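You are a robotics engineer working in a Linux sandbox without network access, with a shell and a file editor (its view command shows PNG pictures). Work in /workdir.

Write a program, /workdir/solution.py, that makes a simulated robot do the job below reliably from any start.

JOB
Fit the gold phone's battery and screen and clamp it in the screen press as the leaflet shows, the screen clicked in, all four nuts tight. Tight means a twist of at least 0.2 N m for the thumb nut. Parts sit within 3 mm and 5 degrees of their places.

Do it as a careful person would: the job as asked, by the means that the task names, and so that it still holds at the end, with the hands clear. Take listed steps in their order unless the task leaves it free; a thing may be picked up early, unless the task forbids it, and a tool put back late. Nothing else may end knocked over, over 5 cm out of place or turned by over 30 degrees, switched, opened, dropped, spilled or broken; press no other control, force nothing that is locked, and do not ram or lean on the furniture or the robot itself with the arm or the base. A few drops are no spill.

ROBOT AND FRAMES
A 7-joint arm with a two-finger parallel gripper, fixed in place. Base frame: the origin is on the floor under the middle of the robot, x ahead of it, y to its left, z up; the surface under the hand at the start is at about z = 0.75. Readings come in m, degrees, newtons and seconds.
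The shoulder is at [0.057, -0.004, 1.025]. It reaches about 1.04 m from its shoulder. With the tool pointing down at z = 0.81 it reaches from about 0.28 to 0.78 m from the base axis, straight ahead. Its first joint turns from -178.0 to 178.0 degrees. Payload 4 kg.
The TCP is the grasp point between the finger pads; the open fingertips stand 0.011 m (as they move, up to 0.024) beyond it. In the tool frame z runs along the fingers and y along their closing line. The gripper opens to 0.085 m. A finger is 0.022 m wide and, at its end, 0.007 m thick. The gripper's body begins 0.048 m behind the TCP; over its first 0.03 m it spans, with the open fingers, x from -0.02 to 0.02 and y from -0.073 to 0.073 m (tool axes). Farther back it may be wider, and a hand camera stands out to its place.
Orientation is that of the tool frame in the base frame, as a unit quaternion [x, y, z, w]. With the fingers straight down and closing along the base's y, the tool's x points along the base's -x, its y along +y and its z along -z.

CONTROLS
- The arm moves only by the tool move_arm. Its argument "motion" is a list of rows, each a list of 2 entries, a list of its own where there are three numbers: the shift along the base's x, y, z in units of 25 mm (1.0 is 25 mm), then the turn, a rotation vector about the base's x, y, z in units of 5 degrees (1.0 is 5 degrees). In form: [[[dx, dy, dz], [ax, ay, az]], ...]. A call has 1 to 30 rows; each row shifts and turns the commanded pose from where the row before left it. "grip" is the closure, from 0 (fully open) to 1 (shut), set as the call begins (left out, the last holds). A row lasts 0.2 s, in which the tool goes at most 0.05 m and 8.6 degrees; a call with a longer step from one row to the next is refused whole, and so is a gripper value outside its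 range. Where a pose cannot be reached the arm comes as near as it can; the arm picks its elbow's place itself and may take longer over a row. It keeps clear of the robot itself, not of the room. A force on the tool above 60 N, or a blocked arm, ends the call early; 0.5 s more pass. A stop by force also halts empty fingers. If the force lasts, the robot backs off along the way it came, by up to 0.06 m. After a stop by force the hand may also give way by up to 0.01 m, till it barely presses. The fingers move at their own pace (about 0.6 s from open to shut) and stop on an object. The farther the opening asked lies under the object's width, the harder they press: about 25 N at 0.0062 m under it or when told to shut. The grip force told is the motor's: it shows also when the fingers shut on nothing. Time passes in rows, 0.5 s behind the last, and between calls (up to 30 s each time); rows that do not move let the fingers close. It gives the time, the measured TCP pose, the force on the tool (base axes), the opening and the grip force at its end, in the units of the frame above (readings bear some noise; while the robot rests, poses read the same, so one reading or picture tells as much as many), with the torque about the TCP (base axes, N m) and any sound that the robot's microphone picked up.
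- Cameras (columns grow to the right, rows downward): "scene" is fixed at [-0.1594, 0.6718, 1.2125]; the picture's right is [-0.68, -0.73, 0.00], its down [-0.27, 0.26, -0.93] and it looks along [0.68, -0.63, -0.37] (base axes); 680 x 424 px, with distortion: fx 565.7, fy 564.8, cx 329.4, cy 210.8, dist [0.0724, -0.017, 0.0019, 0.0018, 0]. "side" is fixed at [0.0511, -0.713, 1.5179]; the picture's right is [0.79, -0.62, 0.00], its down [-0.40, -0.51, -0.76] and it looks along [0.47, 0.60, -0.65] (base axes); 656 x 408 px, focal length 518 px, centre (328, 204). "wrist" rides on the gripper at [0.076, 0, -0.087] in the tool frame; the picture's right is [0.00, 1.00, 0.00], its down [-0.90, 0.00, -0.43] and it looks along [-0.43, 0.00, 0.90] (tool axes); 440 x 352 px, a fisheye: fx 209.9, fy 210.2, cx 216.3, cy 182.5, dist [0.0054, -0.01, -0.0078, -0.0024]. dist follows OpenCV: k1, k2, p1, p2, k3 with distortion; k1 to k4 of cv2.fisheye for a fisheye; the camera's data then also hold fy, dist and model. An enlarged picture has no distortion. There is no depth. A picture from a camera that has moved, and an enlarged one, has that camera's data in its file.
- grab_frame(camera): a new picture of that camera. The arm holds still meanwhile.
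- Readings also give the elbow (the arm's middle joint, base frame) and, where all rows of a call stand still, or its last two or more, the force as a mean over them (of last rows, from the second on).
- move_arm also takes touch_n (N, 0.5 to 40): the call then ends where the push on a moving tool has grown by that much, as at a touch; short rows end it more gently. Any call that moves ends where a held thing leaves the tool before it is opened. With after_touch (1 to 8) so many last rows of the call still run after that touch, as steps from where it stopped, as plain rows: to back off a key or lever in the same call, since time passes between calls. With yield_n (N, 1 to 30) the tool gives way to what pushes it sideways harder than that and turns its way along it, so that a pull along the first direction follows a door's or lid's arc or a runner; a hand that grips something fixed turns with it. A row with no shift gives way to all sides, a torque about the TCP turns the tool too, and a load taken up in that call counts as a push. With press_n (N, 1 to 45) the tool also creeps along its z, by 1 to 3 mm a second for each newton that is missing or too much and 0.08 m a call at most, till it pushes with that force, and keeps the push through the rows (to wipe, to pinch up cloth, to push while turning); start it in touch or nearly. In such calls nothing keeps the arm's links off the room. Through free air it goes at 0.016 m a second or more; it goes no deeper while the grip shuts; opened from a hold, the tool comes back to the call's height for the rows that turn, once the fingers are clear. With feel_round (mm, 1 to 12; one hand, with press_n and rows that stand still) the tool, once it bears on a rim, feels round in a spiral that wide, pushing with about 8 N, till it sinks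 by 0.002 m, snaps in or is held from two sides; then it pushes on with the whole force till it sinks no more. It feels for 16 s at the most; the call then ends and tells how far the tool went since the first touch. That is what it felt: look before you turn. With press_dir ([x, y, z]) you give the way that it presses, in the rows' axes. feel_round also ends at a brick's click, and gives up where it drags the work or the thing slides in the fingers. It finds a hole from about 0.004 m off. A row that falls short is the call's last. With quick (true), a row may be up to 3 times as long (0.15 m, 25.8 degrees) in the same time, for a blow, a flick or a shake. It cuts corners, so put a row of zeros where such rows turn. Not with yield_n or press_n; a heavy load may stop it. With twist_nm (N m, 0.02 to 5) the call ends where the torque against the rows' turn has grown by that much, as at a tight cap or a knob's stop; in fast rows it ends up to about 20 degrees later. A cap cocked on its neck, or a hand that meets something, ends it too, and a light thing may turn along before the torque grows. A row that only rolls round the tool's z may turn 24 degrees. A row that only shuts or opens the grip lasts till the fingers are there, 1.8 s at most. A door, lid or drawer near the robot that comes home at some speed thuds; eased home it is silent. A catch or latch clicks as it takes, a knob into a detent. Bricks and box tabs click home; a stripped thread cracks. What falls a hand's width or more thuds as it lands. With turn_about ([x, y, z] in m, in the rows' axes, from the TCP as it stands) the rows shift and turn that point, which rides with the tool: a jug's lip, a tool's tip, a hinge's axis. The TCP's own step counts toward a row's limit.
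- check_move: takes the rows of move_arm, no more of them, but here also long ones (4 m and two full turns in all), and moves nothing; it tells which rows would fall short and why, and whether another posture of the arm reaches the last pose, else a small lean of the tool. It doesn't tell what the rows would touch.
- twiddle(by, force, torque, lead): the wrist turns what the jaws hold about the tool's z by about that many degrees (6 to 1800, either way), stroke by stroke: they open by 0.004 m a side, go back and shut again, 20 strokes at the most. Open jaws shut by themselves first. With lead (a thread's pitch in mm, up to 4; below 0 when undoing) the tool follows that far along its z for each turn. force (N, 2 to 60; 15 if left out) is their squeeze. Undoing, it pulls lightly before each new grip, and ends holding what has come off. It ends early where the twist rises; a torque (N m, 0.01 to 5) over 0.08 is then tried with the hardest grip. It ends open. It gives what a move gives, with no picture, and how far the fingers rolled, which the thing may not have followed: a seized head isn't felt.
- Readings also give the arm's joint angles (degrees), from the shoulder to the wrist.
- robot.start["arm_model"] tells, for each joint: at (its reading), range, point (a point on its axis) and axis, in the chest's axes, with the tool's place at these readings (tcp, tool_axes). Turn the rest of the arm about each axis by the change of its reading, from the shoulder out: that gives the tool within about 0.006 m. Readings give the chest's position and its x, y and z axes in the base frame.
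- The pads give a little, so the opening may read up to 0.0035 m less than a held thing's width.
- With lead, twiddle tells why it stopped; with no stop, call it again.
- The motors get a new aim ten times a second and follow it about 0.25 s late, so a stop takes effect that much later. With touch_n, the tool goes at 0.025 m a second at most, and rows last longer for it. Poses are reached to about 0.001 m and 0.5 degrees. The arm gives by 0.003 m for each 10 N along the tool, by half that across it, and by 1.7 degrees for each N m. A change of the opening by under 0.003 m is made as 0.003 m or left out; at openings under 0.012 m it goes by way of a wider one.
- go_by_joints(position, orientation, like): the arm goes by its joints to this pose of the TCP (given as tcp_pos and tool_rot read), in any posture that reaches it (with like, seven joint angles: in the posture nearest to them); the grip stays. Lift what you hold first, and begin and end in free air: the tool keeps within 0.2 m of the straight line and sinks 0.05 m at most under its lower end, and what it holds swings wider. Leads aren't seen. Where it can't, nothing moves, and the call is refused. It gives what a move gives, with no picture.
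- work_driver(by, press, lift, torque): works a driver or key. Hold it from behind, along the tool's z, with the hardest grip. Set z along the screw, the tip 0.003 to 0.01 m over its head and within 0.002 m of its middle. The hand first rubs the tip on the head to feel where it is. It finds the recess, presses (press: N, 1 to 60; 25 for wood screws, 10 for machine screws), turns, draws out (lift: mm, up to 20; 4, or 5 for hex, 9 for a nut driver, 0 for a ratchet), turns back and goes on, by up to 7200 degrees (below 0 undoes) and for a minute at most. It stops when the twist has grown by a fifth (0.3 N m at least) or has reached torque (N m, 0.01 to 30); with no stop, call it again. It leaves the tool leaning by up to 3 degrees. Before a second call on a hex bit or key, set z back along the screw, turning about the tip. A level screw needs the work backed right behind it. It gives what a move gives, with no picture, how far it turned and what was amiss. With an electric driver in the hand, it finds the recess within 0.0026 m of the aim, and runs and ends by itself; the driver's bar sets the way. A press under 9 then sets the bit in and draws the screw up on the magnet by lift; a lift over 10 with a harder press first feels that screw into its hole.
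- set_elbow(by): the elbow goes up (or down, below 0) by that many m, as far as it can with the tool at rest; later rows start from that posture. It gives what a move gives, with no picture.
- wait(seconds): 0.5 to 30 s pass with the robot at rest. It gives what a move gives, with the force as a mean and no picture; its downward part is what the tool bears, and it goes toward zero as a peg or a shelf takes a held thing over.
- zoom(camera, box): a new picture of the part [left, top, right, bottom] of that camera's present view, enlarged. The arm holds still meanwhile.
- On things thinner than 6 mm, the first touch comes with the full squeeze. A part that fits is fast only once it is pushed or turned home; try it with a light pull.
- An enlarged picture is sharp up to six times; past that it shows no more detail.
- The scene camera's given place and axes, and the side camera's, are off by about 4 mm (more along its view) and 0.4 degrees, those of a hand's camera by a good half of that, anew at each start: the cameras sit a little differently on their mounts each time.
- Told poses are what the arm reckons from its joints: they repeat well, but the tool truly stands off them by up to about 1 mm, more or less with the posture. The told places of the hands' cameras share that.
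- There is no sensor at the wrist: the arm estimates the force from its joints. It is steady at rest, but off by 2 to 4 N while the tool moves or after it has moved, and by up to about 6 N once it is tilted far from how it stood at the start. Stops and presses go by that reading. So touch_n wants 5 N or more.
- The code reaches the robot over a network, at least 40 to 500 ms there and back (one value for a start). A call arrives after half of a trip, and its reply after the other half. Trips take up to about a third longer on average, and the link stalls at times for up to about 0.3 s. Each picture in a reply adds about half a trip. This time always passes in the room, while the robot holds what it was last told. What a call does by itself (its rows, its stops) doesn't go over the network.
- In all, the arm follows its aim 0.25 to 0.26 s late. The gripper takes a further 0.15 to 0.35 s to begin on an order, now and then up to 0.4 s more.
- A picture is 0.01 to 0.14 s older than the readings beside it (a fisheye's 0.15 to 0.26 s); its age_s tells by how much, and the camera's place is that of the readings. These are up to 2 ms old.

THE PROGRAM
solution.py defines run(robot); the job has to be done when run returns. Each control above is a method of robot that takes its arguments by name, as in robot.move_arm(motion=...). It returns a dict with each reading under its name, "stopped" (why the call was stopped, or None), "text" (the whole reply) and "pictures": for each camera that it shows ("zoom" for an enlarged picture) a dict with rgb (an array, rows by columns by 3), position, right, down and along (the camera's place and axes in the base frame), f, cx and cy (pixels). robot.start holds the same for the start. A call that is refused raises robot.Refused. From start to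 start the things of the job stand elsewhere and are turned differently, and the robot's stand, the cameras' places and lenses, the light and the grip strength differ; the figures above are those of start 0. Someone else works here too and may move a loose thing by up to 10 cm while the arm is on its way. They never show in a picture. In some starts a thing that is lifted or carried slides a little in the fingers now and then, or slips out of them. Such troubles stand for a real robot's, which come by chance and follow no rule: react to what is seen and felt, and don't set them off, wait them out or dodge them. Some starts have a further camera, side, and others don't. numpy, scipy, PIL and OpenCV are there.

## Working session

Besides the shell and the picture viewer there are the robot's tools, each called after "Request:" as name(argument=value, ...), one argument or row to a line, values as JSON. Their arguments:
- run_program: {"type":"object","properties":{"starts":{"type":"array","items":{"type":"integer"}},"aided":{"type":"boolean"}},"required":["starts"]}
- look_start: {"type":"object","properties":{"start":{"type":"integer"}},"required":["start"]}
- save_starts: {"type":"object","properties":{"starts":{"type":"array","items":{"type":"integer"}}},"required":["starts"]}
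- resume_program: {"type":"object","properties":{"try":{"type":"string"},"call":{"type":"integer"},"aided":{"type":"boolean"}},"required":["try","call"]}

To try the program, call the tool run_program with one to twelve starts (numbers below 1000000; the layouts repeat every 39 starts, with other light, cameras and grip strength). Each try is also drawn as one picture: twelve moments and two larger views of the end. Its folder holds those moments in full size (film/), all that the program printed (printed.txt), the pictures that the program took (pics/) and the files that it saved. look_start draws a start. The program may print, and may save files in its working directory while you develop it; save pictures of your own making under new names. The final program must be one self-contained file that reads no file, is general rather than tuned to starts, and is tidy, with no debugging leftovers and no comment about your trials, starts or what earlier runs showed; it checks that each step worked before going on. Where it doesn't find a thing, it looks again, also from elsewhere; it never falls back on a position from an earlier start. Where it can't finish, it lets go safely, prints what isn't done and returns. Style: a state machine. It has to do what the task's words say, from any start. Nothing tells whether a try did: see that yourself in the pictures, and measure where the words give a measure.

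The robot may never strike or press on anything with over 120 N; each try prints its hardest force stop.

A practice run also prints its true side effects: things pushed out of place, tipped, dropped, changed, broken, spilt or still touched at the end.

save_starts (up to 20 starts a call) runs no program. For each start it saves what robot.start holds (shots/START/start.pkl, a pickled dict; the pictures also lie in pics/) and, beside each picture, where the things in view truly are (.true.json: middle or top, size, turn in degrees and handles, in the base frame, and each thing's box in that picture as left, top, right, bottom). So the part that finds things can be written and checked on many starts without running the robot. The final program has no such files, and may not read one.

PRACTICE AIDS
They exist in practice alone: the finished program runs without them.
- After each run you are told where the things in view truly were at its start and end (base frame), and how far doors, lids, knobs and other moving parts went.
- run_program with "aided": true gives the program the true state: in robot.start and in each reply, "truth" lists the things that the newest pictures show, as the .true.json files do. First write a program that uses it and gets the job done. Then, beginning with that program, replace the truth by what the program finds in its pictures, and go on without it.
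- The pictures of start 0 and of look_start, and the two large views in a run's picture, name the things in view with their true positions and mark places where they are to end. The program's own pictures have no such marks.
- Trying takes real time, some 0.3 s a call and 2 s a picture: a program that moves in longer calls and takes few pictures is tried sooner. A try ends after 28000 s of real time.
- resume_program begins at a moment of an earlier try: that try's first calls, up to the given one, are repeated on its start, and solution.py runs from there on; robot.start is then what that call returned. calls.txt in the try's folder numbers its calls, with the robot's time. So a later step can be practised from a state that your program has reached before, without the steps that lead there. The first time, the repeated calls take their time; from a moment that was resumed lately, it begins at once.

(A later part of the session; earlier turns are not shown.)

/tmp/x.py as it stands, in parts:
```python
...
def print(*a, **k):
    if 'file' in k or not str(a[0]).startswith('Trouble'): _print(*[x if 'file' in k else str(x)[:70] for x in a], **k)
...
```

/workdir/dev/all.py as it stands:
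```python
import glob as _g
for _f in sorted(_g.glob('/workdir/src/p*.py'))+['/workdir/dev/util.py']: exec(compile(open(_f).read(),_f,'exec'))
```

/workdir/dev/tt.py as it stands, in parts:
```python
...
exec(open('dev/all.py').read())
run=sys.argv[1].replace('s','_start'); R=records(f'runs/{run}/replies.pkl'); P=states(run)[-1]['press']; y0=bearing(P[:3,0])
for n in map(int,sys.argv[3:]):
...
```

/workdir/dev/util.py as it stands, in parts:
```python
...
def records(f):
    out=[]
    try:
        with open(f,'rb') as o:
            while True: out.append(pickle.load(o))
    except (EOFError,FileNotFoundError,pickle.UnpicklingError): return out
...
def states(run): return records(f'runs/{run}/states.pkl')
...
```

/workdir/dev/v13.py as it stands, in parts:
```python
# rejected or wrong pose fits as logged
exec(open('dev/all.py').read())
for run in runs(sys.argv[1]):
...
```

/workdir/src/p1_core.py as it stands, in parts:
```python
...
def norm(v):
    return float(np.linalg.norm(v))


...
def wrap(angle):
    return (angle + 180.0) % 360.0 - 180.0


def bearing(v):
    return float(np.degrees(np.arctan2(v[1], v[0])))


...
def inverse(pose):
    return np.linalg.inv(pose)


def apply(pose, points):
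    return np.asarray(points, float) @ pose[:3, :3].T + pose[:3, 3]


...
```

```bash
cd /workdir && export OMP_NUM_THREADS=1 && cat > dev/th.py <<'E'
# truth history (changes only) of named things in press frame: th.py run name [from]
exec(open('dev/all.py').read())
run=sys.argv[1].replace('s','_start'); R=records(f'runs/{run}/replies.pkl'); S=states(run); P=S[-1]['press']; y0=bearing(P[:3,0]); last={}
n0=int(sys.argv[3]) if len(sys.argv)>3 else 0
for n,(c,a,r) in enumerate([x[:3] for x in R],1):
    T=(r or {}).get('truth') or []; T=T['things'] if isinstance(T,dict) else T
    for t in T:
        if 'centre' in t and sys.argv[2] in t['name']:
            p=apply(inverse(P),np.array(t['centre'])*1000); k=t['name']
            if k not in last or norm(p-last[k])>1.5:
                st=[s['state'] for s in S if s['n']<n][-1:]
                if n>=n0: print(n,st,k,p.round(1),'y%.0f'%wrap(t['yaw']-y0),'t',t['tilt'])
                last[k]=p
E
python dev/th.py 023s53 bar; python dev/th.py 023s53 nut; python dev/th.py 023s44 stop | tail -4
```

```text
1 [] clamp bar [-46.7 161.3  -8.3] y129 t 0
1 [] clamp bar [-379.7   67.3   -8.3] y-164 t 0
2 [] clamp bar [-46.7 161.3  -8.3] y129 t 0
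2 [] clamp bar [-379.7   67.3   -8.3] y-164 t 0
3 [] clamp bar [-46.7 161.3  -8.3] y129 t 0
3 [] clamp bar [-379.7   67.3   -8.3] y-164 t 0
4 [] clamp bar [-46.7 161.3  -8.3] y129 t 0
4 [] clamp bar [-379.7   67.3   -8.3] y-164 t 0
5 [] clamp bar [-46.7 161.3  -8.3] y129 t 0
5 [] clamp bar [-379.7   67.3   -8.3] y-164 t 0
6 [] clamp bar [-46.7 161.3  -8.3] y129 t 0
6 [] clamp bar [-379.7   67.3   -8.3] y-164 t 0
7 [] clamp bar [-46.7 161.3  -8.3] y129 t 0
7 [] clamp bar [-379.7   67.3   -8.3] y-164 t 0
8 [] clamp bar [-46.7 161.3  -8.3] y129 t 0
8 [] clamp bar [-379.7   67.3   -8.3] y-164 t 0
9 [] clamp bar [-46.7 161.3  -8.3] y129 t 0
9 [] clamp bar [-379.7   67.3   -8.3] y-164 t 0
10 [] clamp bar [-46.7 161.3  -8.3] y129 t 0
10 [] clamp bar [-379.7   67.3   -8.3] y-164 t 0
11 [] clamp bar [-46.7 161.3  -8.3] y129 t 0
11 [] clamp bar [-379.7   67.3   -8.3] y-164 t 0
12 [] clamp bar [-46.7 161.3  -8.3] y129 t 0
12 [] clamp bar [-379.7   67.3   -8.3] y-164 t 0
13 [] clamp bar [-46.7 161.3  -8.3] y129 t 0
13 [] clamp bar [-379.7   67.3   -8.3] y-164 t 0
14 [] clamp bar [-46.7 161.3  -8.3] y129 t 0
14 [] clamp bar [-379.7   67.3   -8.3] y-164 t 0
15 [] clamp bar [-46.7 161.3  -8.3] y129 t 0
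15 [] clamp bar [-379.7   67.3   -8.3] y-164 t 0
16 [] clamp bar [-46.7 161.3  -8.3] y129 t 0
16 [] clamp bar [-379.7   67.3   -8.3] y-164 t 0
17 [] clamp bar [-46.7 161.3  -8.3] y129 t 0
17 [] clamp bar [-379.7   67.3   -8.3] y-164 t 0
18 [] clamp bar [-46.7 161.3  -8.3] y129 t 0
18 [] clamp bar [-379.7   67.3   -8.3] y-164 t 0
19 [] clamp bar [-46.7 161.3  -8.3] y129 t 0
19 [] clamp bar [-379.7   67.3   -8.3] y-164 t 0
20 [] clamp bar [-46.7 161.3  -8.3] y129 t 0
20 [] clamp bar [-379.7   67.3   -8.3] y-164 t 0
21 [] clamp bar [-46.7 161.3  -8.3] y129 t 0
21 [] clamp bar [-379.7   67.3   -8.3] y-164 t 0
22 [] clamp bar [-46.7 161.3  -8.3] y129 t 0
22 [] clamp bar [-379.7   67.3   -8.3] y-164 t 0
23 [] clamp bar [-46.7 161.3  -8.3] y129 t 0
23 [] clamp bar [-379.7   67.3   -8.3] y-164 t 0
24 [] clamp bar [-46.7 161.3  -8.3] y129 t 0
24 [] clamp bar [-379.7   67.3   -8.3] y-164 t 0
25 [] clamp bar [-46.7 161.3  -8.3] y129 t 0
25 [] clamp bar [-379.7   67.3   -8.3] y-164 t 0
26 [] clamp bar [-46.7 161.3  -8.3] y129 t 0
26 [] clamp bar [-379.7   67.3   -8.3] y-164 t 0
27 [] clamp bar [-46.7 161.3  -8.3] y129 t 0
27 [] clamp bar [-379.7   67.3   -8.3] y-164 t 0
28 [] clamp bar [-46.7 161.3  -8.3] y129 t 0
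28 [] clamp bar [-379.7   67.3   -8.3] y-164 t 0
29 [] clamp bar [-46.7 161.3  -8.3] y129 t 0
29 [] clamp bar [-379.7   67.3   -8.3] y-164 t 0
30 [] clamp bar [-46.7 161.3  -8.3] y129 t 0
30 [] clamp bar [-379.7   67.3   -8.3] y-164 t 0
31 [] clamp bar [-46.7 161.3  -8.3] y129 t 0
31 [] clamp bar [-379.7   67.3   -8.3] y-164 t 0
32 [] clamp bar [-46.7 161.3  -8.3] y129 t 0
32 [] clamp bar [-379.7   67.3   -8.3] y-164 t 0
33 [] clamp bar [-46.7 161.3  -8.3] y129 t 0
33 [] clamp bar [-379.7   67.3   -8.3] y-164 t 0
34 [] clamp bar [-46.7 161.3  -8.3] y129 t 0
34 [] clamp bar [-379.7   67.3   -8.3] y-164 t 0
35 [] clamp bar [-46.7 161.3  -8.3] y129 t 0
35 [] clamp bar [-379.7   67.3   -8.3] y-164 t 0
36 [] clamp bar [-46.7 161.3  -8.3] y129 t 0
36 [] clamp bar [-379.7   67.3   -8.3] y-164 t 0
37 [] clamp bar [-46.7 161.3  -8.3] y129 t 0
37 [] clamp bar [-379.7   67.3   -8.3] y-164 t 0
38 ['survey'] clamp bar [-46.7 161.3  -8.3] y129 t 0
38 ['survey'] clamp bar [-379.7   67.3   -8.3] y-164 t 0
39 ['survey'] clamp bar [-46.7 161.3  -8.3] y129 t 0
39 ['survey'] clamp bar [-379.7   67.3   -8.3] y-164 t 0
40 ['survey'] clamp bar [-46.7 161.3  -8.3] y129 t 0
40 ['survey'] clamp bar [-379.7   67.3   -8.3] y-164 t 0
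41 ['survey'] clamp bar [-46.7 161.3  -8.3] y129 t 0
41 ['survey'] clamp bar [-379.7   67.3   -8.3] y-164 t 0
42 ['survey'] clamp bar [-46.7 161.3  -8.3] y129 t 0
42 ['survey'] clamp bar [-379.7   67.3   -8.3] y-164 t 0
43 ['survey'] clamp bar [-46.7 161.3  -8.3] y129 t 0
43 ['survey'] clamp bar [-379.7   67.3   -8.3] y-164 t 0
44 ['survey'] clamp bar [-46.7 161.3  -8.3] y129 t 0
44 ['survey'] clamp bar [-379.7   67.3   -8.3] y-164 t 0
45 ['survey'] clamp bar [-46.7 161.3  -8.3] y129 t 0
45 ['survey'] clamp bar [-379.7   67.3   -8.3] y-164 t 0
46 ['survey'] clamp bar [-46.7 161.3  -8.3] y129 t 0
46 ['survey'] clamp bar [-379.7   67.3   -8.3] y-164 t 0
47 ['survey'] clamp bar [-46.7 161.3  -8.3] y129 t 0
47 ['survey'] clamp bar [-379.7   67.3   -8.3] y-164 t 0
48 ['survey'] clamp bar [-46.7 161.3  -8.3] y129 t 0
48 ['survey'] clamp bar [-379.7   67.3   -8.3] y-164 t 0
49 ['survey'] clamp bar [-46.7 161.3  -8.3] y129 t 0
49 ['survey'] clamp bar [-379.7   67.3   -8.3] y-164 t 0
50 ['survey'] clamp bar [-46.7 161.3  -8.3] y129 t 0
50 ['survey'] clamp bar [-379.7   67.3   -8.3] y-164 t 0
51 ['survey'] clamp bar [-46.7 161.3  -8.3] y129 t 0
51 ['survey'] clamp bar [-379.7   67.3   -8.3] y-164 t 0
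52 ['survey'] clamp bar [-46.7 161.3  -8.3] y129 t 0
52 ['survey'] clamp bar [-379.7   67.3   -8.3] y-164 t 0
53 ['survey'] clamp bar [-46.7 161.3  -8.3] y129 t 0
53 ['survey'] clamp bar [-379.7   67.3   -8.3] y-164 t 0
54 ['survey'] clamp bar [-46.7 161.3  -8.3] y129 t 0
54 ['survey'] clamp bar [-379.7   67.3   -8.3] y-164 t 0
55 ['survey'] clamp bar [-46.7 161.3  -8.3] y129 t 0
55 ['survey'] clamp bar [-379.7   67.3   -8.3] y-164 t 0
56 ['survey'] clamp bar [-46.7 161.3  -8.3] y129 t 0
56 ['survey'] clamp bar [-379.7   67.3   -8.3] y-164 t 0
57 ['survey'] clamp bar [-46.7 161.3  -8.3] y129 t 0
57 ['survey'] clamp bar [-379.7   67.3   -8.3] y-164 t 0
58 ['survey'] clamp bar [-46.7 161.3  -8.3] y129 t 0
58 ['survey'] clamp bar [-379.7   67.3   -8.3] y-164 t 0
59 ['survey'] clamp bar [-46.7 161.3  -8.3] y129 t 0
59 ['survey'] clamp bar [-379.7   67.3   -8.3] y-164 t 0
60 ['survey'] clamp bar [-46.7 161.3  -8.3] y129 t 0
60 ['survey'] clamp bar [-379.7   67.3   -8.3] y-164 t 0
61 ['survey'] clamp bar [-46.7 161.3  -8.3] y129 t 0
61 ['survey'] clamp bar [-379.7   67.3   -8.3] y-164 t 0
62 ['inspect'] clamp bar [-46.7 161.3  -8.3] y129 t 0
62 ['inspect'] clamp bar [-379.7   67.3   -8.3] y-164 t 0
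63 ['inspect'] clamp bar [-46.7 161.3  -8.3] y129 t 0
63 ['inspect'] clamp bar [-379.7   67.3   -8.3] y-164 t 0
64 ['inspect'] clamp bar [-46.7 161.3  -8.3] y129 t 0
64 ['inspect'] clamp bar [-379.7   67.3   -8.3] y-164 t 0
65 ['inspect'] clamp bar [-46.7 161.3  -8.3] y129 t 0
65 ['inspect'] clamp bar [-379.7   67.3   -8.3] y-164 t 0
66 ['inspect'] clamp bar [-46.7 161.3  -8.3] y129 t 0
66 ['inspect'] clamp bar [-379.7   67.3   -8.3] y-164 t 0
67 ['inspect'] clamp bar [-46.7 161.3  -8.3] y129 t 0
67 ['inspect'] clamp bar [-379.7   67.3   -8.3] y-164 t 0
68 ['inspect'] clamp bar [-46.7 161.3  -8.3] y129 t 0
68 ['inspect'] clamp bar [-379.7   67.3   -8.3] y-164 t 0
69 ['inspect'] clamp bar [-46.7 161.3  -8.3] y129 t 0
69 ['inspect'] clamp bar [-379.7   67.3   -8.3] y-164 t 0
70 ['inspect'] clamp bar [-46.7 161.3  -8.3] y129 t 0
70 ['inspect'] clamp bar [-379.7   67.3   -8.3] y-164 t 0
71 ['inspect'] clamp bar [-46.7 161.3  -8.3] y129 t 0
71 ['inspect'] clamp bar [-379.7   67.3   -8.3] y-164 t 0
72 ['pick'] clamp bar [-46.7 161.3  -8.3] y129 t 0
72 ['pick'] clamp bar [-379.7   67.3   -8.3] y-164 t 0
73 ['pick'] clamp bar [-46.7 161.3  -8.3] y129 t 0
73 ['pick'] clamp bar [-379.7   67.3   -8.3] y-164 t 0
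74 ['pick'] clamp bar [-46.7 161.3  -8.3] y129 t 0
74 ['pick'] clamp bar [-379.7   67.3   -8.3] y-164 t 0
75 ['pick'] clamp bar [-46.7 161.3  -8.3] y129 t 0
75 ['pick'] clamp bar [-379.7   67.3   -8.3] y-164 t 0
76 ['pick'] clamp bar [-46.7 161.3  -8.3] y129 t 0
76 ['pick'] clamp bar [-379.7   67.3   -8.3] y-164 t 0
77 ['pick'] clamp bar [-46.7 161.3  -8.3] y129 t 0
77 ['pick'] clamp bar [-379.7   67.3   -8.3] y-164 t 0
78 ['pick'] clamp bar [-46.7 161.3  -8.3] y129 t 0
78 ['pick'] clamp bar [-379.7   67.3   -8.3] y-164 t 0
79 ['pick'] clamp bar [-46.7 161.3  -8.3] y129 t 0
79 ['pick'] clamp bar [-379.7   67.3   -8.3] y-164 t 0
80 ['pick'] clamp bar [-46.7 161.3  -8.3] y129 t 0
80 ['pick'] clamp bar [-379.7   67.3   -8.3] y-164 t 0
81 ['pick'] clamp bar [-46.7 161.3  -8.3] y129 t 0
81 ['pick'] clamp bar [-379.7   67.3   -8.3] y-164 t 0
82 ['carry'] clamp bar [-46.7 161.3  -8.3] y129 t 0
82 ['carry'] clamp bar [-379.7   67.3   -8.3] y-164 t 0
83 ['carry'] clamp bar [-46.7 161.3  -8.3] y129 t 0
83 ['carry'] clamp bar [-379.7   67.3   -8.3] y-164 t 0
84 ['carry'] clamp bar [-46.7 161.3  -8.3] y129 t 0
84 ['carry'] clamp bar [-379.7   67.3   -8.3] y-164 t 0
85 ['insert'] clamp bar [-46.7 161.3  -8.3] y129 t 0
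85 ['insert'] clamp bar [-379.7   67.3   -8.3] y-164 t 0
86 ['insert'] clamp bar [-46.7 161.3  -8.3] y129 t 0
86 ['insert'] clamp bar [-379.7   67.3   -8.3] y-164 t 0
87 ['insert'] clamp bar [-46.7 161.3  -8.3] y129 t 0
87 ['insert'] clamp bar [-379.7   67.3   -8.3] y-164 t 0
88 ['insert'] clamp bar [-46.7 161.3  -8.3] y129 t 0
88 ['insert'] clamp bar [-379.7   67.3   -8.3] y-164 t 0
89 ['insert'] clamp bar [-46.7 161.3  -8.3] y129 t 0
89 ['insert'] clamp bar [-379.7   67.3   -8.3] y-164 t 0
90 ['release'] clamp bar [-46.7 161.3  -8.3] y129 t 0
90 ['release'] clamp bar [-379.7   67.3   -8.3] y-164 t 0
91 ['release'] clamp bar [-46.7 161.3  -8.3] y129 t 0
91 ['release'] clamp bar [-379.7   67.3   -8.3] y-164 t 0
92 ['inspect'] clamp bar [-46.7 161.3  -8.3] y129 t 0
92 ['inspect'] clamp bar [-379.7   67.3   -8.3] y-164 t 0
93 ['inspect'] clamp bar [-46.7 161.3  -8.3] y129 t 0
93 ['inspect'] clamp bar [-379.7   67.3   -8.3] y-164 t 0
94 ['inspect'] clamp bar [-46.7 161.3  -8.3] y129 t 0
94 ['inspect'] clamp bar [-379.7   67.3   -8.3] y-164 t 0
95 ['inspect'] clamp bar [-46.7 161.3  -8.3] y129 t 0
95 ['inspect'] clamp bar [-379.7   67.3   -8.3] y-164 t 0
96 ['inspect'] clamp bar [-46.7 161.3  -8.3] y129 t 0
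96 ['inspect'] clamp bar [-379.7   67.3   -8.3] y-164 t 0
97 ['inspect'] clamp bar [-46.7 161.3  -8.3] y129 t 0
97 ['inspect'] clamp bar [-379.7   67.3   -8.3] y-164 t 0
98 ['inspect'] clamp bar [-46.7 161.3  -8.3] y129 t 0
98 ['inspect'] clamp bar [-379.7   67.3   -8.3] y-164 t 0
99 ['inspect'] clamp bar [-46.7 161.3  -8.3] y129 t 0
99 ['inspect'] clamp bar [-379.7   67.3   -8.3] y-164 t 0
100 ['inspect'] clamp bar [-46.7 161.3  -8.3] y129 t 0
100 ['inspect'] clamp bar [-379.7   67.3   -8.3] y-164 t 0
101 ['inspect'] clamp bar [-46.7 161.3  -8.3] y129 t 0
101 ['inspect'] clamp bar [-379.7   67.3   -8.3] y-164 t 0
102 ['inspect'] clamp bar [-46.7 161.3  -8.3] y129 t 0
102 ['inspect'] clamp bar [-379.7   67.3   -8.3] y-164 t 0
103 ['inspect'] clamp bar [-46.7 161.3  -8.3] y129 t 0
103 ['inspect'] clamp bar [-379.7   67.3   -8.3] y-164 t 0
104 ['inspect'] clamp bar [-46.7 161.3  -8.3] y129 t 0
104 ['inspect'] clamp bar [-379.7   67.3   -8.3] y-164 t 0
105 ['inspect'] clamp bar [-46.7 161.3  -8.3] y129 t 0
105 ['inspect'] clamp bar [-379.7   67.3   -8.3] y-164 t 0
106 ['inspect'] clamp bar [-46.7 161.3  -8.3] y129 t 0
106 ['inspect'] clamp bar [-379.7   67.3   -8.3] y-164 t 0
107 ['inspect'] clamp bar [-46.7 161.3  -8.3] y129 t 0
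107 ['inspect'] clamp bar [-379.7   67.3   -8.3] y-164 t 0
108 ['inspect'] clamp bar [-46.7 161.3  -8.3] y129 t 0
108 ['inspect'] clamp bar [-379.7   67.3   -8.3] y-164 t 0
109 ['inspect'] clamp bar [-46.7 161.3  -8.3] y129 t 0
109 ['inspect'] clamp bar [-379.7   67.3   -8.3] y-164 t 0
110 ['recover'] clamp bar [-46.7 161.3  -8.3] y129 t 0
110 ['recover'] clamp bar [-379.7   67.3   -8.3] y-164 t 0
111 ['recover'] clamp bar [-46.7 161.3  -8.3] y129 t 0
111 ['recover'] clamp bar [-379.7   67.3   -8.3] y-164 t 0
112 ['recover'] clamp bar [-46.7 161.3  -8.3] y129 t 0
112 ['recover'] clamp bar [-379.7   67.3   -8.3] y-164 t 0
113 ['survey'] clamp bar [-46.7 161.3  -8.3] y129 t 0
113 ['survey'] clamp bar [-379.7   67.3   -8.3] y-164 t 0
114 ['survey'] clamp bar [-46.7 161.3  -8.3] y129 t 0
114 ['survey'] clamp bar [-379.7   67.3   -8.3] y-164 t 0
115 ['survey'] clamp bar [-46.7 161.3  -8.3] y129 t 0
115 ['survey'] clamp bar [-379.7   67.3   -8.3] y-164 t 0
116 ['survey'] clamp bar [-46.7 161.3  -8.3] y129 t 0
116 ['survey'] clamp bar [-379.7   67.3   -8.3] y-164 t 0
117 ['survey'] clamp bar [-46.7 161.3  -8.3] y129 t 0
117 ['survey'] clamp bar [-379.7   67.3   -8.3] y-164 t 0
118 ['survey'] clamp bar [-46.7 161.3  -8.3] y129 t 0
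118 ['survey'] clamp bar [-379.7   67.3   -8.3] y-164 t 0
119 ['survey'] clamp bar [-46.7 161.3  -8.3] y129 t 0
119 ['survey'] clamp bar [-379.7   67.3   -8.3] y-164 t 0
120 ['survey'] clamp bar [-46.7 161.3  -8.3] y129 t 0
120 ['survey'] clamp bar [-379.7   67.3   -8.3] y-164 t 0
121 ['survey'] clamp bar [-46.7 161.3  -8.3] y129 t 0
121 ['survey'] clamp bar [-379.7   67.3   -8.3] y-164 t 0
122 ['survey'] clamp bar [-46.7 161.3  -8.3] y129 t 0
122 ['survey'] clamp bar [-379.7   67.3   -8.3] y-164 t 0
123 ['survey'] clamp bar [-46.7 161.3  -8.3] y129 t 0
123 ['survey'] clamp bar [-379.7   67.3   -8.3] y-164 t 0
124 ['survey'] clamp bar [-46.7 161.3  -8.3] y129 t 0
124 ['survey'] clamp bar [-379.7   67.3   -8.3] y-164 t 0
125 ['survey'] clamp bar [-46.7 161.3  -8.3] y129 t 0
125 ['survey'] clamp bar [-379.7   67.3   -8.3] y-164 t 0
126 ['survey'] clamp bar [-46.7 161.3  -8.3] y129 t 0
126 ['survey'] clamp bar [-379.7   67.3   -8.3] y-164 t 0
127 ['survey'] clamp bar [-46.7 161.3  -8.3] y129 t 0
127 ['survey'] clamp bar [-379.7   67.3   -8.3] y-164 t 0
128 ['survey'] clamp bar [-46.7 161.3  -8.3] y129 t 0
128 ['survey'] clamp bar [-379.7   67.3   -8.3] y-164 t 0
129 ['survey'] clamp bar [-46.7 161.3  -8.3] y129 t 0
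129 ['survey'] clamp bar [-379.7   67.3   -8.3] y-164 t 0
130 ['survey'] clamp bar [-46.7 161.3  -8.3] y129 t 0
130 ['survey'] clamp bar [-379.7   67.3   -8.3] y-164 t 0
131 ['survey'] clamp bar [-46.7 161.3  -8.3] y129 t 0
131 ['survey'] clamp bar [-379.7   67.3   -8.3] y-164 t 0
132 ['survey'] clamp bar [-46.7 161.3  -8.3] y129 t 0
132 ['survey'] clamp bar [-379.7   67.3   -8.3] y-164 t 0
133 ['survey'] clamp bar [-46.7 161.3  -8.3] y129 t 0
133 ['survey'] clamp bar [-379.7   67.3   -8.3] y-164 t 0
134 ['survey'] clamp bar [-46.7 161.3  -8.3] y129 t 0
134 ['survey'] clamp bar [-379.7   67.3   -8.3] y-164 t 0
135 ['survey'] clamp bar [-46.7 161.3  -8.3] y129 t 0
135 ['survey'] clamp bar [-379.7   67.3   -8.3] y-164 t 0
136 ['survey'] clamp bar [-46.7 161.3  -8.3] y129 t 0
136 ['survey'] clamp bar [-379.7   67.3   -8.3] y-164 t 0
137 ['survey'] clamp bar [-46.7 161.3  -8.3] y129 t 0
137 ['survey'] clamp bar [-379.7   67.3   -8.3] y-164 t 0
138 ['locate'] clamp bar [-46.7 161.3  -8.3] y129 t 0
138 ['locate'] clamp bar [-379.7   67.3   -8.3] y-164 t 0
139 ['locate'] clamp bar [-46.7 161.3  -8.3] y129 t 0
139 ['locate'] clamp bar [-379.7   67.3   -8.3] y-164 t 0
140 ['locate'] clamp bar [-46.7 161.3  -8.3] y129 t 0
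140 ['locate'] clamp bar [-379.7   67.3   -8.3] y-164 t 0
141 ['locate'] clamp bar [-46.7 161.3  -8.3] y129 t 0
141 ['locate'] clamp bar [-379.7   67.3   -8.3] y-164 t 0
< truncated lines 283-8389 >
...umb nut [  1.3 -42.7   7.7] y-117 t 180
1377 ['park'] thumb nut [380.3 172.3  -6.3] y-169 t 0
1377 ['park'] thumb nut [ 62.3 123.3  -2.3] y-122 t 90
1377 ['park'] thumb nut [ 27.3 -47.7  52.7] y117 t 0
1378 ['inspect'] thumb nut [  1.3 -42.7   7.7] y-117 t 180
1378 ['inspect'] thumb nut [380.3 172.3  -6.3] y-169 t 0
1378 ['inspect'] thumb nut [ 62.3 123.3  -2.3] y-122 t 90
1378 ['inspect'] thumb nut [ 27.3 -47.7  52.7] y117 t 0
1379 ['inspect'] thumb nut [  1.3 -42.7   7.7] y-117 t 180
1379 ['inspect'] thumb nut [380.3 172.3  -6.3] y-169 t 0
1379 ['inspect'] thumb nut [ 62.3 123.3  -2.3] y-122 t 90
1379 ['inspect'] thumb nut [ 27.3 -47.7  52.7] y117 t 0
1380 ['inspect'] thumb nut [  1.3 -42.7   7.7] y-117 t 180
1380 ['inspect'] thumb nut [380.3 172.3  -6.3] y-169 t 0
1380 ['inspect'] thumb nut [ 62.3 123.3  -2.3] y-122 t 90
1380 ['inspect'] thumb nut [ 27.3 -47.7  52.7] y117 t 0
1381 ['inspect'] thumb nut [  1.3 -42.7   7.7] y-117 t 180
1381 ['inspect'] thumb nut [380.3 172.3  -6.3] y-169 t 0
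1381 ['inspect'] thumb nut [ 62.3 123.3  -2.3] y-122 t 90
1381 ['inspect'] thumb nut [ 27.3 -47.7  52.7] y117 t 0
1382 ['inspect'] thumb nut [  1.3 -42.7   7.7] y-117 t 180
1382 ['inspect'] thumb nut [380.3 172.3  -6.3] y-169 t 0
1382 ['inspect'] thumb nut [ 62.3 123.3  -2.3] y-122 t 90
1382 ['inspect'] thumb nut [ 27.3 -47.7  52.7] y117 t 0
1383 ['inspect'] thumb nut [  1.3 -42.7   7.7] y-117 t 180
1383 ['inspect'] thumb nut [380.3 172.3  -6.3] y-169 t 0
1383 ['inspect'] thumb nut [ 62.3 123.3  -2.3] y-122 t 90
1383 ['inspect'] thumb nut [ 27.3 -47.7  52.7] y117 t 0
1384 ['inspect'] thumb nut [  1.3 -42.7   7.7] y-117 t 180
1384 ['inspect'] thumb nut [380.3 172.3  -6.3] y-169 t 0
1384 ['inspect'] thumb nut [ 62.3 123.3  -2.3] y-122 t 90
1384 ['inspect'] thumb nut [ 27.3 -47.7  52.7] y117 t 0
1385 ['inspect'] thumb nut [  1.3 -42.7   7.7] y-117 t 180
1385 ['inspect'] thumb nut [380.3 172.3  -6.3] y-169 t 0
1385 ['inspect'] thumb nut [ 62.3 123.3  -2.3] y-122 t 90
1385 ['inspect'] thumb nut [ 27.3 -47.7  52.7] y117 t 0
1386 ['inspect'] thumb nut [  1.3 -42.7   7.7] y-117 t 180
1386 ['inspect'] thumb nut [380.3 172.3  -6.3] y-169 t 0
1386 ['inspect'] thumb nut [ 62.3 123.3  -2.3] y-122 t 90
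1386 ['inspect'] thumb nut [ 27.3 -47.7  52.7] y117 t 0
1387 ['pick'] thumb nut [  1.3 -42.7   7.7] y-117 t 180
1387 ['pick'] thumb nut [380.3 172.3  -6.3] y-169 t 0
1387 ['pick'] thumb nut [ 62.3 123.3  -2.3] y-122 t 90
1387 ['pick'] thumb nut [ 27.3 -47.7  52.7] y117 t 0
1388 ['pick'] thumb nut [  1.3 -42.7   7.7] y-117 t 180
1388 ['pick'] thumb nut [380.3 172.3  -6.3] y-169 t 0
1388 ['pick'] thumb nut [ 62.3 123.3  -2.3] y-122 t 90
1388 ['pick'] thumb nut [ 27.3 -47.7  52.7] y117 t 0
1389 ['pick'] thumb nut [  1.3 -42.7   7.7] y-117 t 180
1389 ['pick'] thumb nut [380.3 172.3  -6.3] y-169 t 0
1389 ['pick'] thumb nut [ 62.3 123.3  -2.3] y-122 t 90
1389 ['pick'] thumb nut [ 27.3 -47.7  52.7] y117 t 0
1390 ['pick'] thumb nut [  1.3 -42.7   7.7] y-117 t 180
1390 ['pick'] thumb nut [380.3 172.3  -6.3] y-169 t 0
1390 ['pick'] thumb nut [ 62.3 123.3  -2.3] y-122 t 90
1390 ['pick'] thumb nut [ 27.3 -47.7  52.7] y117 t 0
1391 ['pick'] thumb nut [  1.3 -42.7   7.7] y-117 t 180
1391 ['pick'] thumb nut [380.3 172.3  -6.3] y-169 t 0
1391 ['pick'] thumb nut [ 62.3 123.3  -2.3] y-122 t 90
1391 ['pick'] thumb nut [ 27.3 -47.7  52.7] y117 t 0
1392 ['pick'] thumb nut [  1.3 -42.7   7.7] y-117 t 180
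1392 ['pick'] thumb nut [380.3 172.3  -6.3] y-169 t 0
1392 ['pick'] thumb nut [ 62.3 123.3  -2.3] y-122 t 90
1392 ['pick'] thumb nut [ 27.3 -47.7  52.7] y117 t 0
1393 ['pick'] thumb nut [  1.3 -42.7   7.7] y-117 t 180
1393 ['pick'] thumb nut [380.3 172.3  -6.3] y-169 t 0
1393 ['pick'] thumb nut [ 62.3 123.3  -2.3] y-122 t 90
1393 ['pick'] thumb nut [ 27.3 -47.7  52.7] y117 t 0
1394 ['pick'] thumb nut [  1.3 -42.7   7.7] y-117 t 180
1394 ['pick'] thumb nut [380.3 172.3  -6.3] y-169 t 0
1394 ['pick'] thumb nut [ 62.3 123.3  -2.3] y-122 t 90
1394 ['pick'] thumb nut [ 27.3 -47.7  52.7] y117 t 0
1395 ['pick'] thumb nut [  1.3 -42.7   7.7] y-117 t 180
1395 ['pick'] thumb nut [380.3 172.3  -6.3] y-169 t 0
1395 ['pick'] thumb nut [ 62.3 123.3  -1.3] y-122 t 90
1395 ['pick'] thumb nut [ 27.3 -47.7  52.7] y117 t 0
1396 ['pick'] thumb nut [  1.3 -42.7   7.7] y-117 t 180
1396 ['pick'] thumb nut [380.3 172.3  -6.3] y-169 t 0
1396 ['pick'] thumb nut [ 62.3 123.3  38.7] y-122 t 90
1396 ['pick'] thumb nut [ 27.3 -47.7  52.7] y117 t 0
1397 ['park'] thumb nut [  1.3 -42.7   7.7] y-117 t 180
1397 ['park'] thumb nut [380.3 172.3  -6.3] y-169 t 0
1397 ['park'] thumb nut [ 62.3 123.3  38.7] y-122 t 90
1397 ['park'] thumb nut [ 27.3 -47.7  52.7] y117 t 0
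1398 ['park'] thumb nut [  1.3 -42.7   7.7] y-117 t 180
1398 ['park'] thumb nut [380.3 172.3  -6.3] y-169 t 0
1398 ['park'] thumb nut [ 62.3 123.3  38.7] y-122 t 90
1398 ['park'] thumb nut [ 27.3 -47.7  52.7] y117 t 0
1399 ['park'] thumb nut [  1.3 -42.7   7.7] y-117 t 180
1399 ['park'] thumb nut [380.3 172.3  -6.3] y-169 t 0
1399 ['park'] thumb nut [ 62.3 123.3  38.7] y-122 t 90
1399 ['park'] thumb nut [ 27.3 -47.7  52.7] y117 t 0
1400 ['park'] thumb nut [  1.3 -42.7   7.7] y-117 t 180
1400 ['park'] thumb nut [380.3 172.3  -6.3] y-169 t 0
1400 ['park'] thumb nut [ 59.3 121.3  33.7] y-115 t 0
1400 ['park'] thumb nut [ 27.3 -47.7  52.7] y117 t 0
1401 ['park'] thumb nut [  1.3 -42.7   7.7] y-117 t 180
1401 ['park'] thumb nut [380.3 172.3  -6.3] y-169 t 0
1401 ['park'] thumb nut [ 59.3 120.3   4.7] y-115 t 0
1401 ['park'] thumb nut [ 27.3 -47.7  52.7] y117 t 0
1402 ['park'] thumb nut [  1.3 -42.7   7.7] y-117 t 180
1402 ['park'] thumb nut [380.3 172.3  -6.3] y-169 t 0
1402 ['park'] thumb nut [ 59.3 120.3  -4.3] y-115 t 0
1402 ['park'] thumb nut [ 27.3 -47.7  52.7] y117 t 0
1403 ['park'] thumb nut [  1.3 -42.7   7.7] y-117 t 180
1403 ['park'] thumb nut [380.3 172.3  -6.3] y-169 t 0
1403 ['park'] thumb nut [ 59.3 120.3  -6.3] y-112 t 0
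1403 ['park'] thumb nut [ 27.3 -47.7  52.7] y117 t 0
1404 ['park'] thumb nut [  1.3 -42.7   7.7] y-117 t 180
1404 ['park'] thumb nut [380.3 172.3  -6.3] y-169 t 0
1404 ['park'] thumb nut [ 59.3 120.3  -6.3] y-112 t 0
1404 ['park'] thumb nut [ 27.3 -47.7  52.7] y117 t 0
1405 ['inspect'] thumb nut [  1.3 -42.7   7.7] y-117 t 180
1405 ['inspect'] thumb nut [380.3 172.3  -6.3] y-169 t 0
1405 ['inspect'] thumb nut [ 59.3 120.3  -6.3] y-112 t 0
1405 ['inspect'] thumb nut [ 27.3 -47.7  52.7] y117 t 0
1406 ['inspect'] thumb nut [  1.3 -42.7   7.7] y-117 t 180
1406 ['inspect'] thumb nut [380.3 172.3  -6.3] y-169 t 0
1406 ['inspect'] thumb nut [ 59.3 120.3  -6.3] y-112 t 0
1406 ['inspect'] thumb nut [ 27.3 -47.7  52.7] y117 t 0
1407 ['inspect'] thumb nut [  1.3 -42.7   7.7] y-117 t 180
1407 ['inspect'] thumb nut [380.3 172.3  -6.3] y-169 t 0
1407 ['inspect'] thumb nut [ 59.3 120.3  -6.3] y-112 t 0
1407 ['inspect'] thumb nut [ 27.3 -47.7  52.7] y117 t 0
1408 ['inspect'] thumb nut [  1.3 -42.7   7.7] y-117 t 180
1408 ['inspect'] thumb nut [380.3 172.3  -6.3] y-169 t 0
1408 ['inspect'] thumb nut [ 59.3 120.3  -6.3] y-112 t 0
1408 ['inspect'] thumb nut [ 27.3 -47.7  52.7] y117 t 0
1409 ['inspect'] thumb nut [  1.3 -42.7   7.7] y-117 t 180
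1409 ['inspect'] thumb nut [380.3 172.3  -6.3] y-169 t 0
1409 ['inspect'] thumb nut [ 59.3 120.3  -6.3] y-112 t 0
1409 ['inspect'] thumb nut [ 27.3 -47.7  52.7] y117 t 0
1410 ['inspect'] thumb nut [  1.3 -42.7   7.7] y-117 t 180
1410 ['inspect'] thumb nut [380.3 172.3  -6.3] y-169 t 0
1410 ['inspect'] thumb nut [ 59.3 120.3  -6.3] y-112 t 0
1410 ['inspect'] thumb nut [ 27.3 -47.7  52.7] y117 t 0
1411 ['inspect'] thumb nut [  1.3 -42.7   7.7] y-117 t 180
1411 ['inspect'] thumb nut [380.3 172.3  -6.3] y-169 t 0
1411 ['inspect'] thumb nut [ 59.3 120.3  -6.3] y-112 t 0
1411 ['inspect'] thumb nut [ 27.3 -47.7  52.7] y117 t 0
1412 ['inspect'] thumb nut [  1.3 -42.7   7.7] y-117 t 180
1412 ['inspect'] thumb nut [380.3 172.3  -6.3] y-169 t 0
1412 ['inspect'] thumb nut [ 59.3 120.3  -6.3] y-112 t 0
1412 ['inspect'] thumb nut [ 27.3 -47.7  52.7] y117 t 0
1413 ['pick'] thumb nut [  1.3 -42.7   7.7] y-117 t 180
1413 ['pick'] thumb nut [380.3 172.3  -6.3] y-169 t 0
1413 ['pick'] thumb nut [ 59.3 120.3  -6.3] y-112 t 0
1413 ['pick'] thumb nut [ 27.3 -47.7  52.7] y117 t 0
1414 ['pick'] thumb nut [  1.3 -42.7   7.7] y-117 t 180
1414 ['pick'] thumb nut [380.3 172.3  -6.3] y-169 t 0
1414 ['pick'] thumb nut [ 59.3 120.3  -6.3] y-112 t 0
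1414 ['pick'] thumb nut [ 27.3 -47.7  52.7] y117 t 0
1415 ['pick'] thumb nut [  1.3 -42.7   7.7] y-117 t 180
1415 ['pick'] thumb nut [380.3 172.3  -6.3] y-169 t 0
1415 ['pick'] thumb nut [ 59.3 120.3  -6.3] y-112 t 0
1415 ['pick'] thumb nut [ 27.3 -47.7  52.7] y117 t 0
1416 ['pick'] thumb nut [  1.3 -42.7   7.7] y-117 t 180
1416 ['pick'] thumb nut [380.3 172.3  -6.3] y-169 t 0
1416 ['pick'] thumb nut [ 59.3 120.3  -6.3] y-112 t 0
1416 ['pick'] thumb nut [ 27.3 -47.7  52.7] y117 t 0
1417 ['pick'] thumb nut [  1.3 -42.7   7.7] y-117 t 180
1417 ['pick'] thumb nut [380.3 172.3  -6.3] y-169 t 0
1417 ['pick'] thumb nut [ 59.3 120.3  -6.3] y-112 t 0
1417 ['pick'] thumb nut [ 27.3 -47.7  52.7] y117 t 0
1418 ['pick'] thumb nut [  1.3 -42.7   7.7] y-117 t 180
1418 ['pick'] thumb nut [380.3 172.3  -6.3] y-169 t 0
1418 ['pick'] thumb nut [ 59.3 120.3  -6.3] y-112 t 0
1418 ['pick'] thumb nut [ 27.3 -47.7  52.7] y117 t 0
1419 ['pick'] thumb nut [  1.3 -42.7   7.7] y-117 t 180
1419 ['pick'] thumb nut [380.3 172.3  -6.3] y-169 t 0
1419 ['pick'] thumb nut [ 59.3 120.3  -6.3] y-112 t 0
1419 ['pick'] thumb nut [ 27.3 -47.7  52.7] y117 t 0
1420 ['pick'] thumb nut [  1.3 -42.7   7.7] y-117 t 180
1420 ['pick'] thumb nut [380.3 172.3  -6.3] y-169 t 0
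1420 ['pick'] thumb nut [ 59.3 120.3  -6.3] y-112 t 0
1420 ['pick'] thumb nut [ 27.3 -47.7  52.7] y117 t 0
1421 ['pick'] thumb nut [  1.3 -42.7   7.7] y-117 t 180
1421 ['pick'] thumb nut [380.3 172.3  -6.3] y-169 t 0
1421 ['pick'] thumb nut [ 59.3 120.3  -6.3] y-112 t 0
1421 ['pick'] thumb nut [ 27.3 -47.7  52.7] y117 t 0
1422 ['pick'] thumb nut [  1.3 -42.7   7.7] y-117 t 180
1422 ['pick'] thumb nut [380.3 172.3  -6.3] y-169 t 0
1422 ['pick'] thumb nut [ 59.3 121.3  33.7] y-112 t 0
1422 ['pick'] thumb nut [ 27.3 -47.7  52.7] y117 t 0
1423 ['carry'] thumb nut [  1.3 -42.7   7.7] y-117 t 180
1423 ['carry'] thumb nut [380.3 172.3  -6.3] y-169 t 0
1423 ['carry'] thumb nut [-27.7 -47.7  69.7] y-1 t 0
1423 ['carry'] thumb nut [ 27.3 -47.7  52.7] y117 t 0
1424 ['carry'] thumb nut [  1.3 -42.7   7.7] y-117 t 180
1424 ['carry'] thumb nut [380.3 172.3  -6.3] y-169 t 0
1424 ['carry'] thumb nut [-27.7 -47.7  69.7] y-1 t 0
1424 ['carry'] thumb nut [ 27.3 -47.7  52.7] y117 t 0
1425 ['carry'] thumb nut [  1.3 -42.7   7.7] y-117 t 180
1425 ['carry'] thumb nut [380.3 172.3  -6.3] y-169 t 0
1425 ['carry'] thumb nut [-27.7 -47.7  69.7] y-1 t 0
1425 ['carry'] thumb nut [ 27.3 -47.7  52.7] y117 t 0
1426 ['carry'] thumb nut [  1.3 -42.7   7.7] y-117 t 180
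1426 ['carry'] thumb nut [380.3 172.3  -6.3] y-169 t 0
1426 ['carry'] thumb nut [-27.7 -47.7  69.7] y-1 t 0
1426 ['carry'] thumb nut [ 27.3 -47.7  52.7] y117 t 0
1427 ['insert'] thumb nut [  1.3 -42.7   7.7] y-117 t 180
1427 ['insert'] thumb nut [380.3 172.3  -6.3] y-169 t 0
1427 ['insert'] thumb nut [-27.7 -46.7  60.7] y-1 t 0
1427 ['insert'] thumb nut [ 27.3 -47.7  52.7] y117 t 0
1428 ['insert'] thumb nut [  1.3 -42.7   7.7] y-117 t 180
1428 ['insert'] thumb nut [380.3 172.3  -6.3] y-169 t 0
1428 ['insert'] thumb nut [-27.7 -46.7  60.7] y-1 t 0
1428 ['insert'] thumb nut [ 27.3 -47.7  52.7] y117 t 0
1429 ['insert'] thumb nut [  1.3 -42.7   7.7] y-117 t 180
1429 ['insert'] thumb nut [380.3 172.3  -6.3] y-169 t 0
1429 ['insert'] thumb nut [-27.7 -48.7  60.7] y-1 t 0
1429 ['insert'] thumb nut [ 27.3 -47.7  52.7] y117 t 0
1430 ['insert'] thumb nut [  1.3 -42.7   7.7] y-117 t 180
1430 ['insert'] thumb nut [380.3 172.3  -6.3] y-169 t 0
1430 ['insert'] thumb nut [-27.7 -48.7  60.7] y-1 t 0
1430 ['insert'] thumb nut [ 27.3 -47.7  52.7] y117 t 0
1431 ['insert'] thumb nut [  1.3 -42.7   7.7] y-117 t 180
1431 ['insert'] thumb nut [380.3 172.3  -6.3] y-169 t 0
1431 ['insert'] thumb nut [-27.7 -48.7  60.7] y-1 t 0
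1431 ['insert'] thumb nut [ 27.3 -47.7  52.7] y117 t 0
1432 ['insert'] thumb nut [  1.3 -42.7   7.7] y-117 t 180
1432 ['insert'] thumb nut [380.3 172.3  -6.3] y-169 t 0
1432 ['insert'] thumb nut [-27.7 -47.7  60.7] y-1 t 0
1432 ['insert'] thumb nut [ 27.3 -47.7  52.7] y117 t 0
1433 ['insert'] thumb nut [  1.3 -42.7   7.7] y-117 t 180
1433 ['insert'] thumb nut [380.3 172.3  -6.3] y-169 t 0
1433 ['insert'] thumb nut [-27.7 -47.7  60.7] y-1 t 0
1433 ['insert'] thumb nut [ 27.3 -47.7  52.7] y117 t 0
1434 ['insert'] thumb nut [  1.3 -42.7   7.7] y-117 t 180
1434 ['insert'] thumb nut [380.3 172.3  -6.3] y-169 t 0
1434 ['insert'] thumb nut [-27.7 -47.7  60.7] y-1 t 0
1434 ['insert'] thumb nut [ 27.3 -47.7  52.7] y117 t 0
1435 ['insert'] thumb nut [  1.3 -42.7   7.7] y-117 t 180
1435 ['insert'] thumb nut [380.3 172.3  -6.3] y-169 t 0
1435 ['insert'] thumb nut [-28.7 -47.7  53.7] y1 t 0
1435 ['insert'] thumb nut [ 27.3 -47.7  52.7] y117 t 0
1436 ['start_thread'] thumb nut [  1.3 -42.7   7.7] y-117 t 180
1436 ['start_thread'] thumb nut [380.3 172.3  -6.3] y-169 t 0
1436 ['start_thread'] thumb nut [-28.7 -47.7  53.7] y2 t 0
1436 ['start_thread'] thumb nut [ 27.3 -47.7  52.7] y117 t 0
1437 ['start_thread'] thumb nut [  1.3 -42.7   7.7] y-117 t 180
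1437 ['start_thread'] thumb nut [380.3 172.3  -6.3] y-169 t 0
1437 ['start_thread'] thumb nut [-28.7 -47.7  52.7] y125 t 0
1437 ['start_thread'] thumb nut [ 27.3 -47.7  52.7] y117 t 0
1438 ['start_thread'] thumb nut [  1.3 -42.7   7.7] y-117 t 180
1438 ['start_thread'] thumb nut [380.3 172.3  -6.3] y-169 t 0
1438 ['start_thread'] thumb nut [-28.7 -47.7  52.7] y125 t 0
1438 ['start_thread'] thumb nut [ 27.3 -47.7  52.7] y117 t 0
1439 ['start_thread'] thumb nut [  1.3 -42.7   7.7] y-117 t 180
1439 ['start_thread'] thumb nut [380.3 172.3  -6.3] y-169 t 0
1439 ['start_thread'] thumb nut [-28.7 -47.7  52.7] y125 t 0
1439 ['start_thread'] thumb nut [ 27.3 -47.7  52.7] y117 t 0
1440 ['start_thread'] thumb nut [  1.3 -42.7   7.7] y-117 t 180
1440 ['start_thread'] thumb nut [380.3 172.3  -6.3] y-169 t 0
1440 ['start_thread'] thumb nut [-28.7 -47.7  52.7] y125 t 0
1440 ['start_thread'] thumb nut [ 27.3 -47.7  52.7] y117 t 0
1441 ['release'] thumb nut [  1.3 -42.7   7.7] y-117 t 180
1441 ['release'] thumb nut [380.3 172.3  -6.3] y-169 t 0
1441 ['release'] thumb nut [-28.7 -47.7  52.7] y125 t 0
1441 ['release'] thumb nut [ 27.3 -47.7  52.7] y117 t 0
1442 ['release'] thumb nut [  1.3 -42.7   7.7] y-117 t 180
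1442 ['release'] thumb nut [380.3 172.3  -6.3] y-169 t 0
1442 ['release'] thumb nut [-28.7 -47.7  52.7] y125 t 0
1442 ['release'] thumb nut [ 27.3 -47.7  52.7] y117 t 0
825 ['give_up'] corner stop [59.4 26.  11.5] y180 t 0
825 ['give_up'] corner stop [-59.7 -28.9  11.5] y-0 t 0
825 ['give_up'] corner stop [ 59.3 -28.   11.5] y90 t 0
825 ['give_up'] corner stop [  31.3  -46.  -750.5] y-67 t 90
```

```bash
cd /workdir && export OMP_NUM_THREADS=1 && cat > dev/th.py <<'E'
# truth history (changes only, capped) of named things in press frame: th.py run name [from] [to]
exec(open('dev/all.py').read())
run=sys.argv[1].replace('s','_start'); R=records(f'runs/{run}/replies.pkl'); S=states(run); P=S[-1]['press']; y0=bearing(P[:3,0]); seen=[]; out=[]
n0=int(sys.argv[3]) if len(sys.argv)>3 else 0; n1=int(sys.argv[4]) if len(sys.argv)>4 else 1e9
for n,(c,a,r) in enumerate([x[:3] for x in R],1):
    T=(r or {}).get('truth') or []; T=T['things'] if isinstance(T,dict) else T
    for t in T:
        if 'centre' in t and sys.argv[2] in t['name']:
            p=apply(inverse(P),np.array(t['centre'])*1000)
            if all(norm(p-q)>2.5 for q in seen):
                st=[s['state'] for s in S if s['n']<n][-1:]
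                if n0<=n<=n1: out.append(f"{n} {''.join(st)} {p.round().astype(int)} y{wrap(t['yaw']-y0):.0f} t{t['tilt']}")
                seen.append(p)
print('\n'.join(out[-25:]))
E
python dev/th.py 023s53 bar 950 | head -20; echo; python dev/th.py 023s44 stop | tail -6
```

```text
958 pick [31  1 44] y-175 t12
964 park [50  6 34] y-152 t0
1361 pick [57 11 34] y-141 t9

164 insert [60 26 25] y180 t0
170 insert [59 26 12] y180 t0
200 pick [-36 188  37] y-22 t0
201 carry [-54  63  91] y-76 t0
202 carry [   9  303 -739] y-95 t86
203 recover [  31  -46 -750] y-67 t90
```

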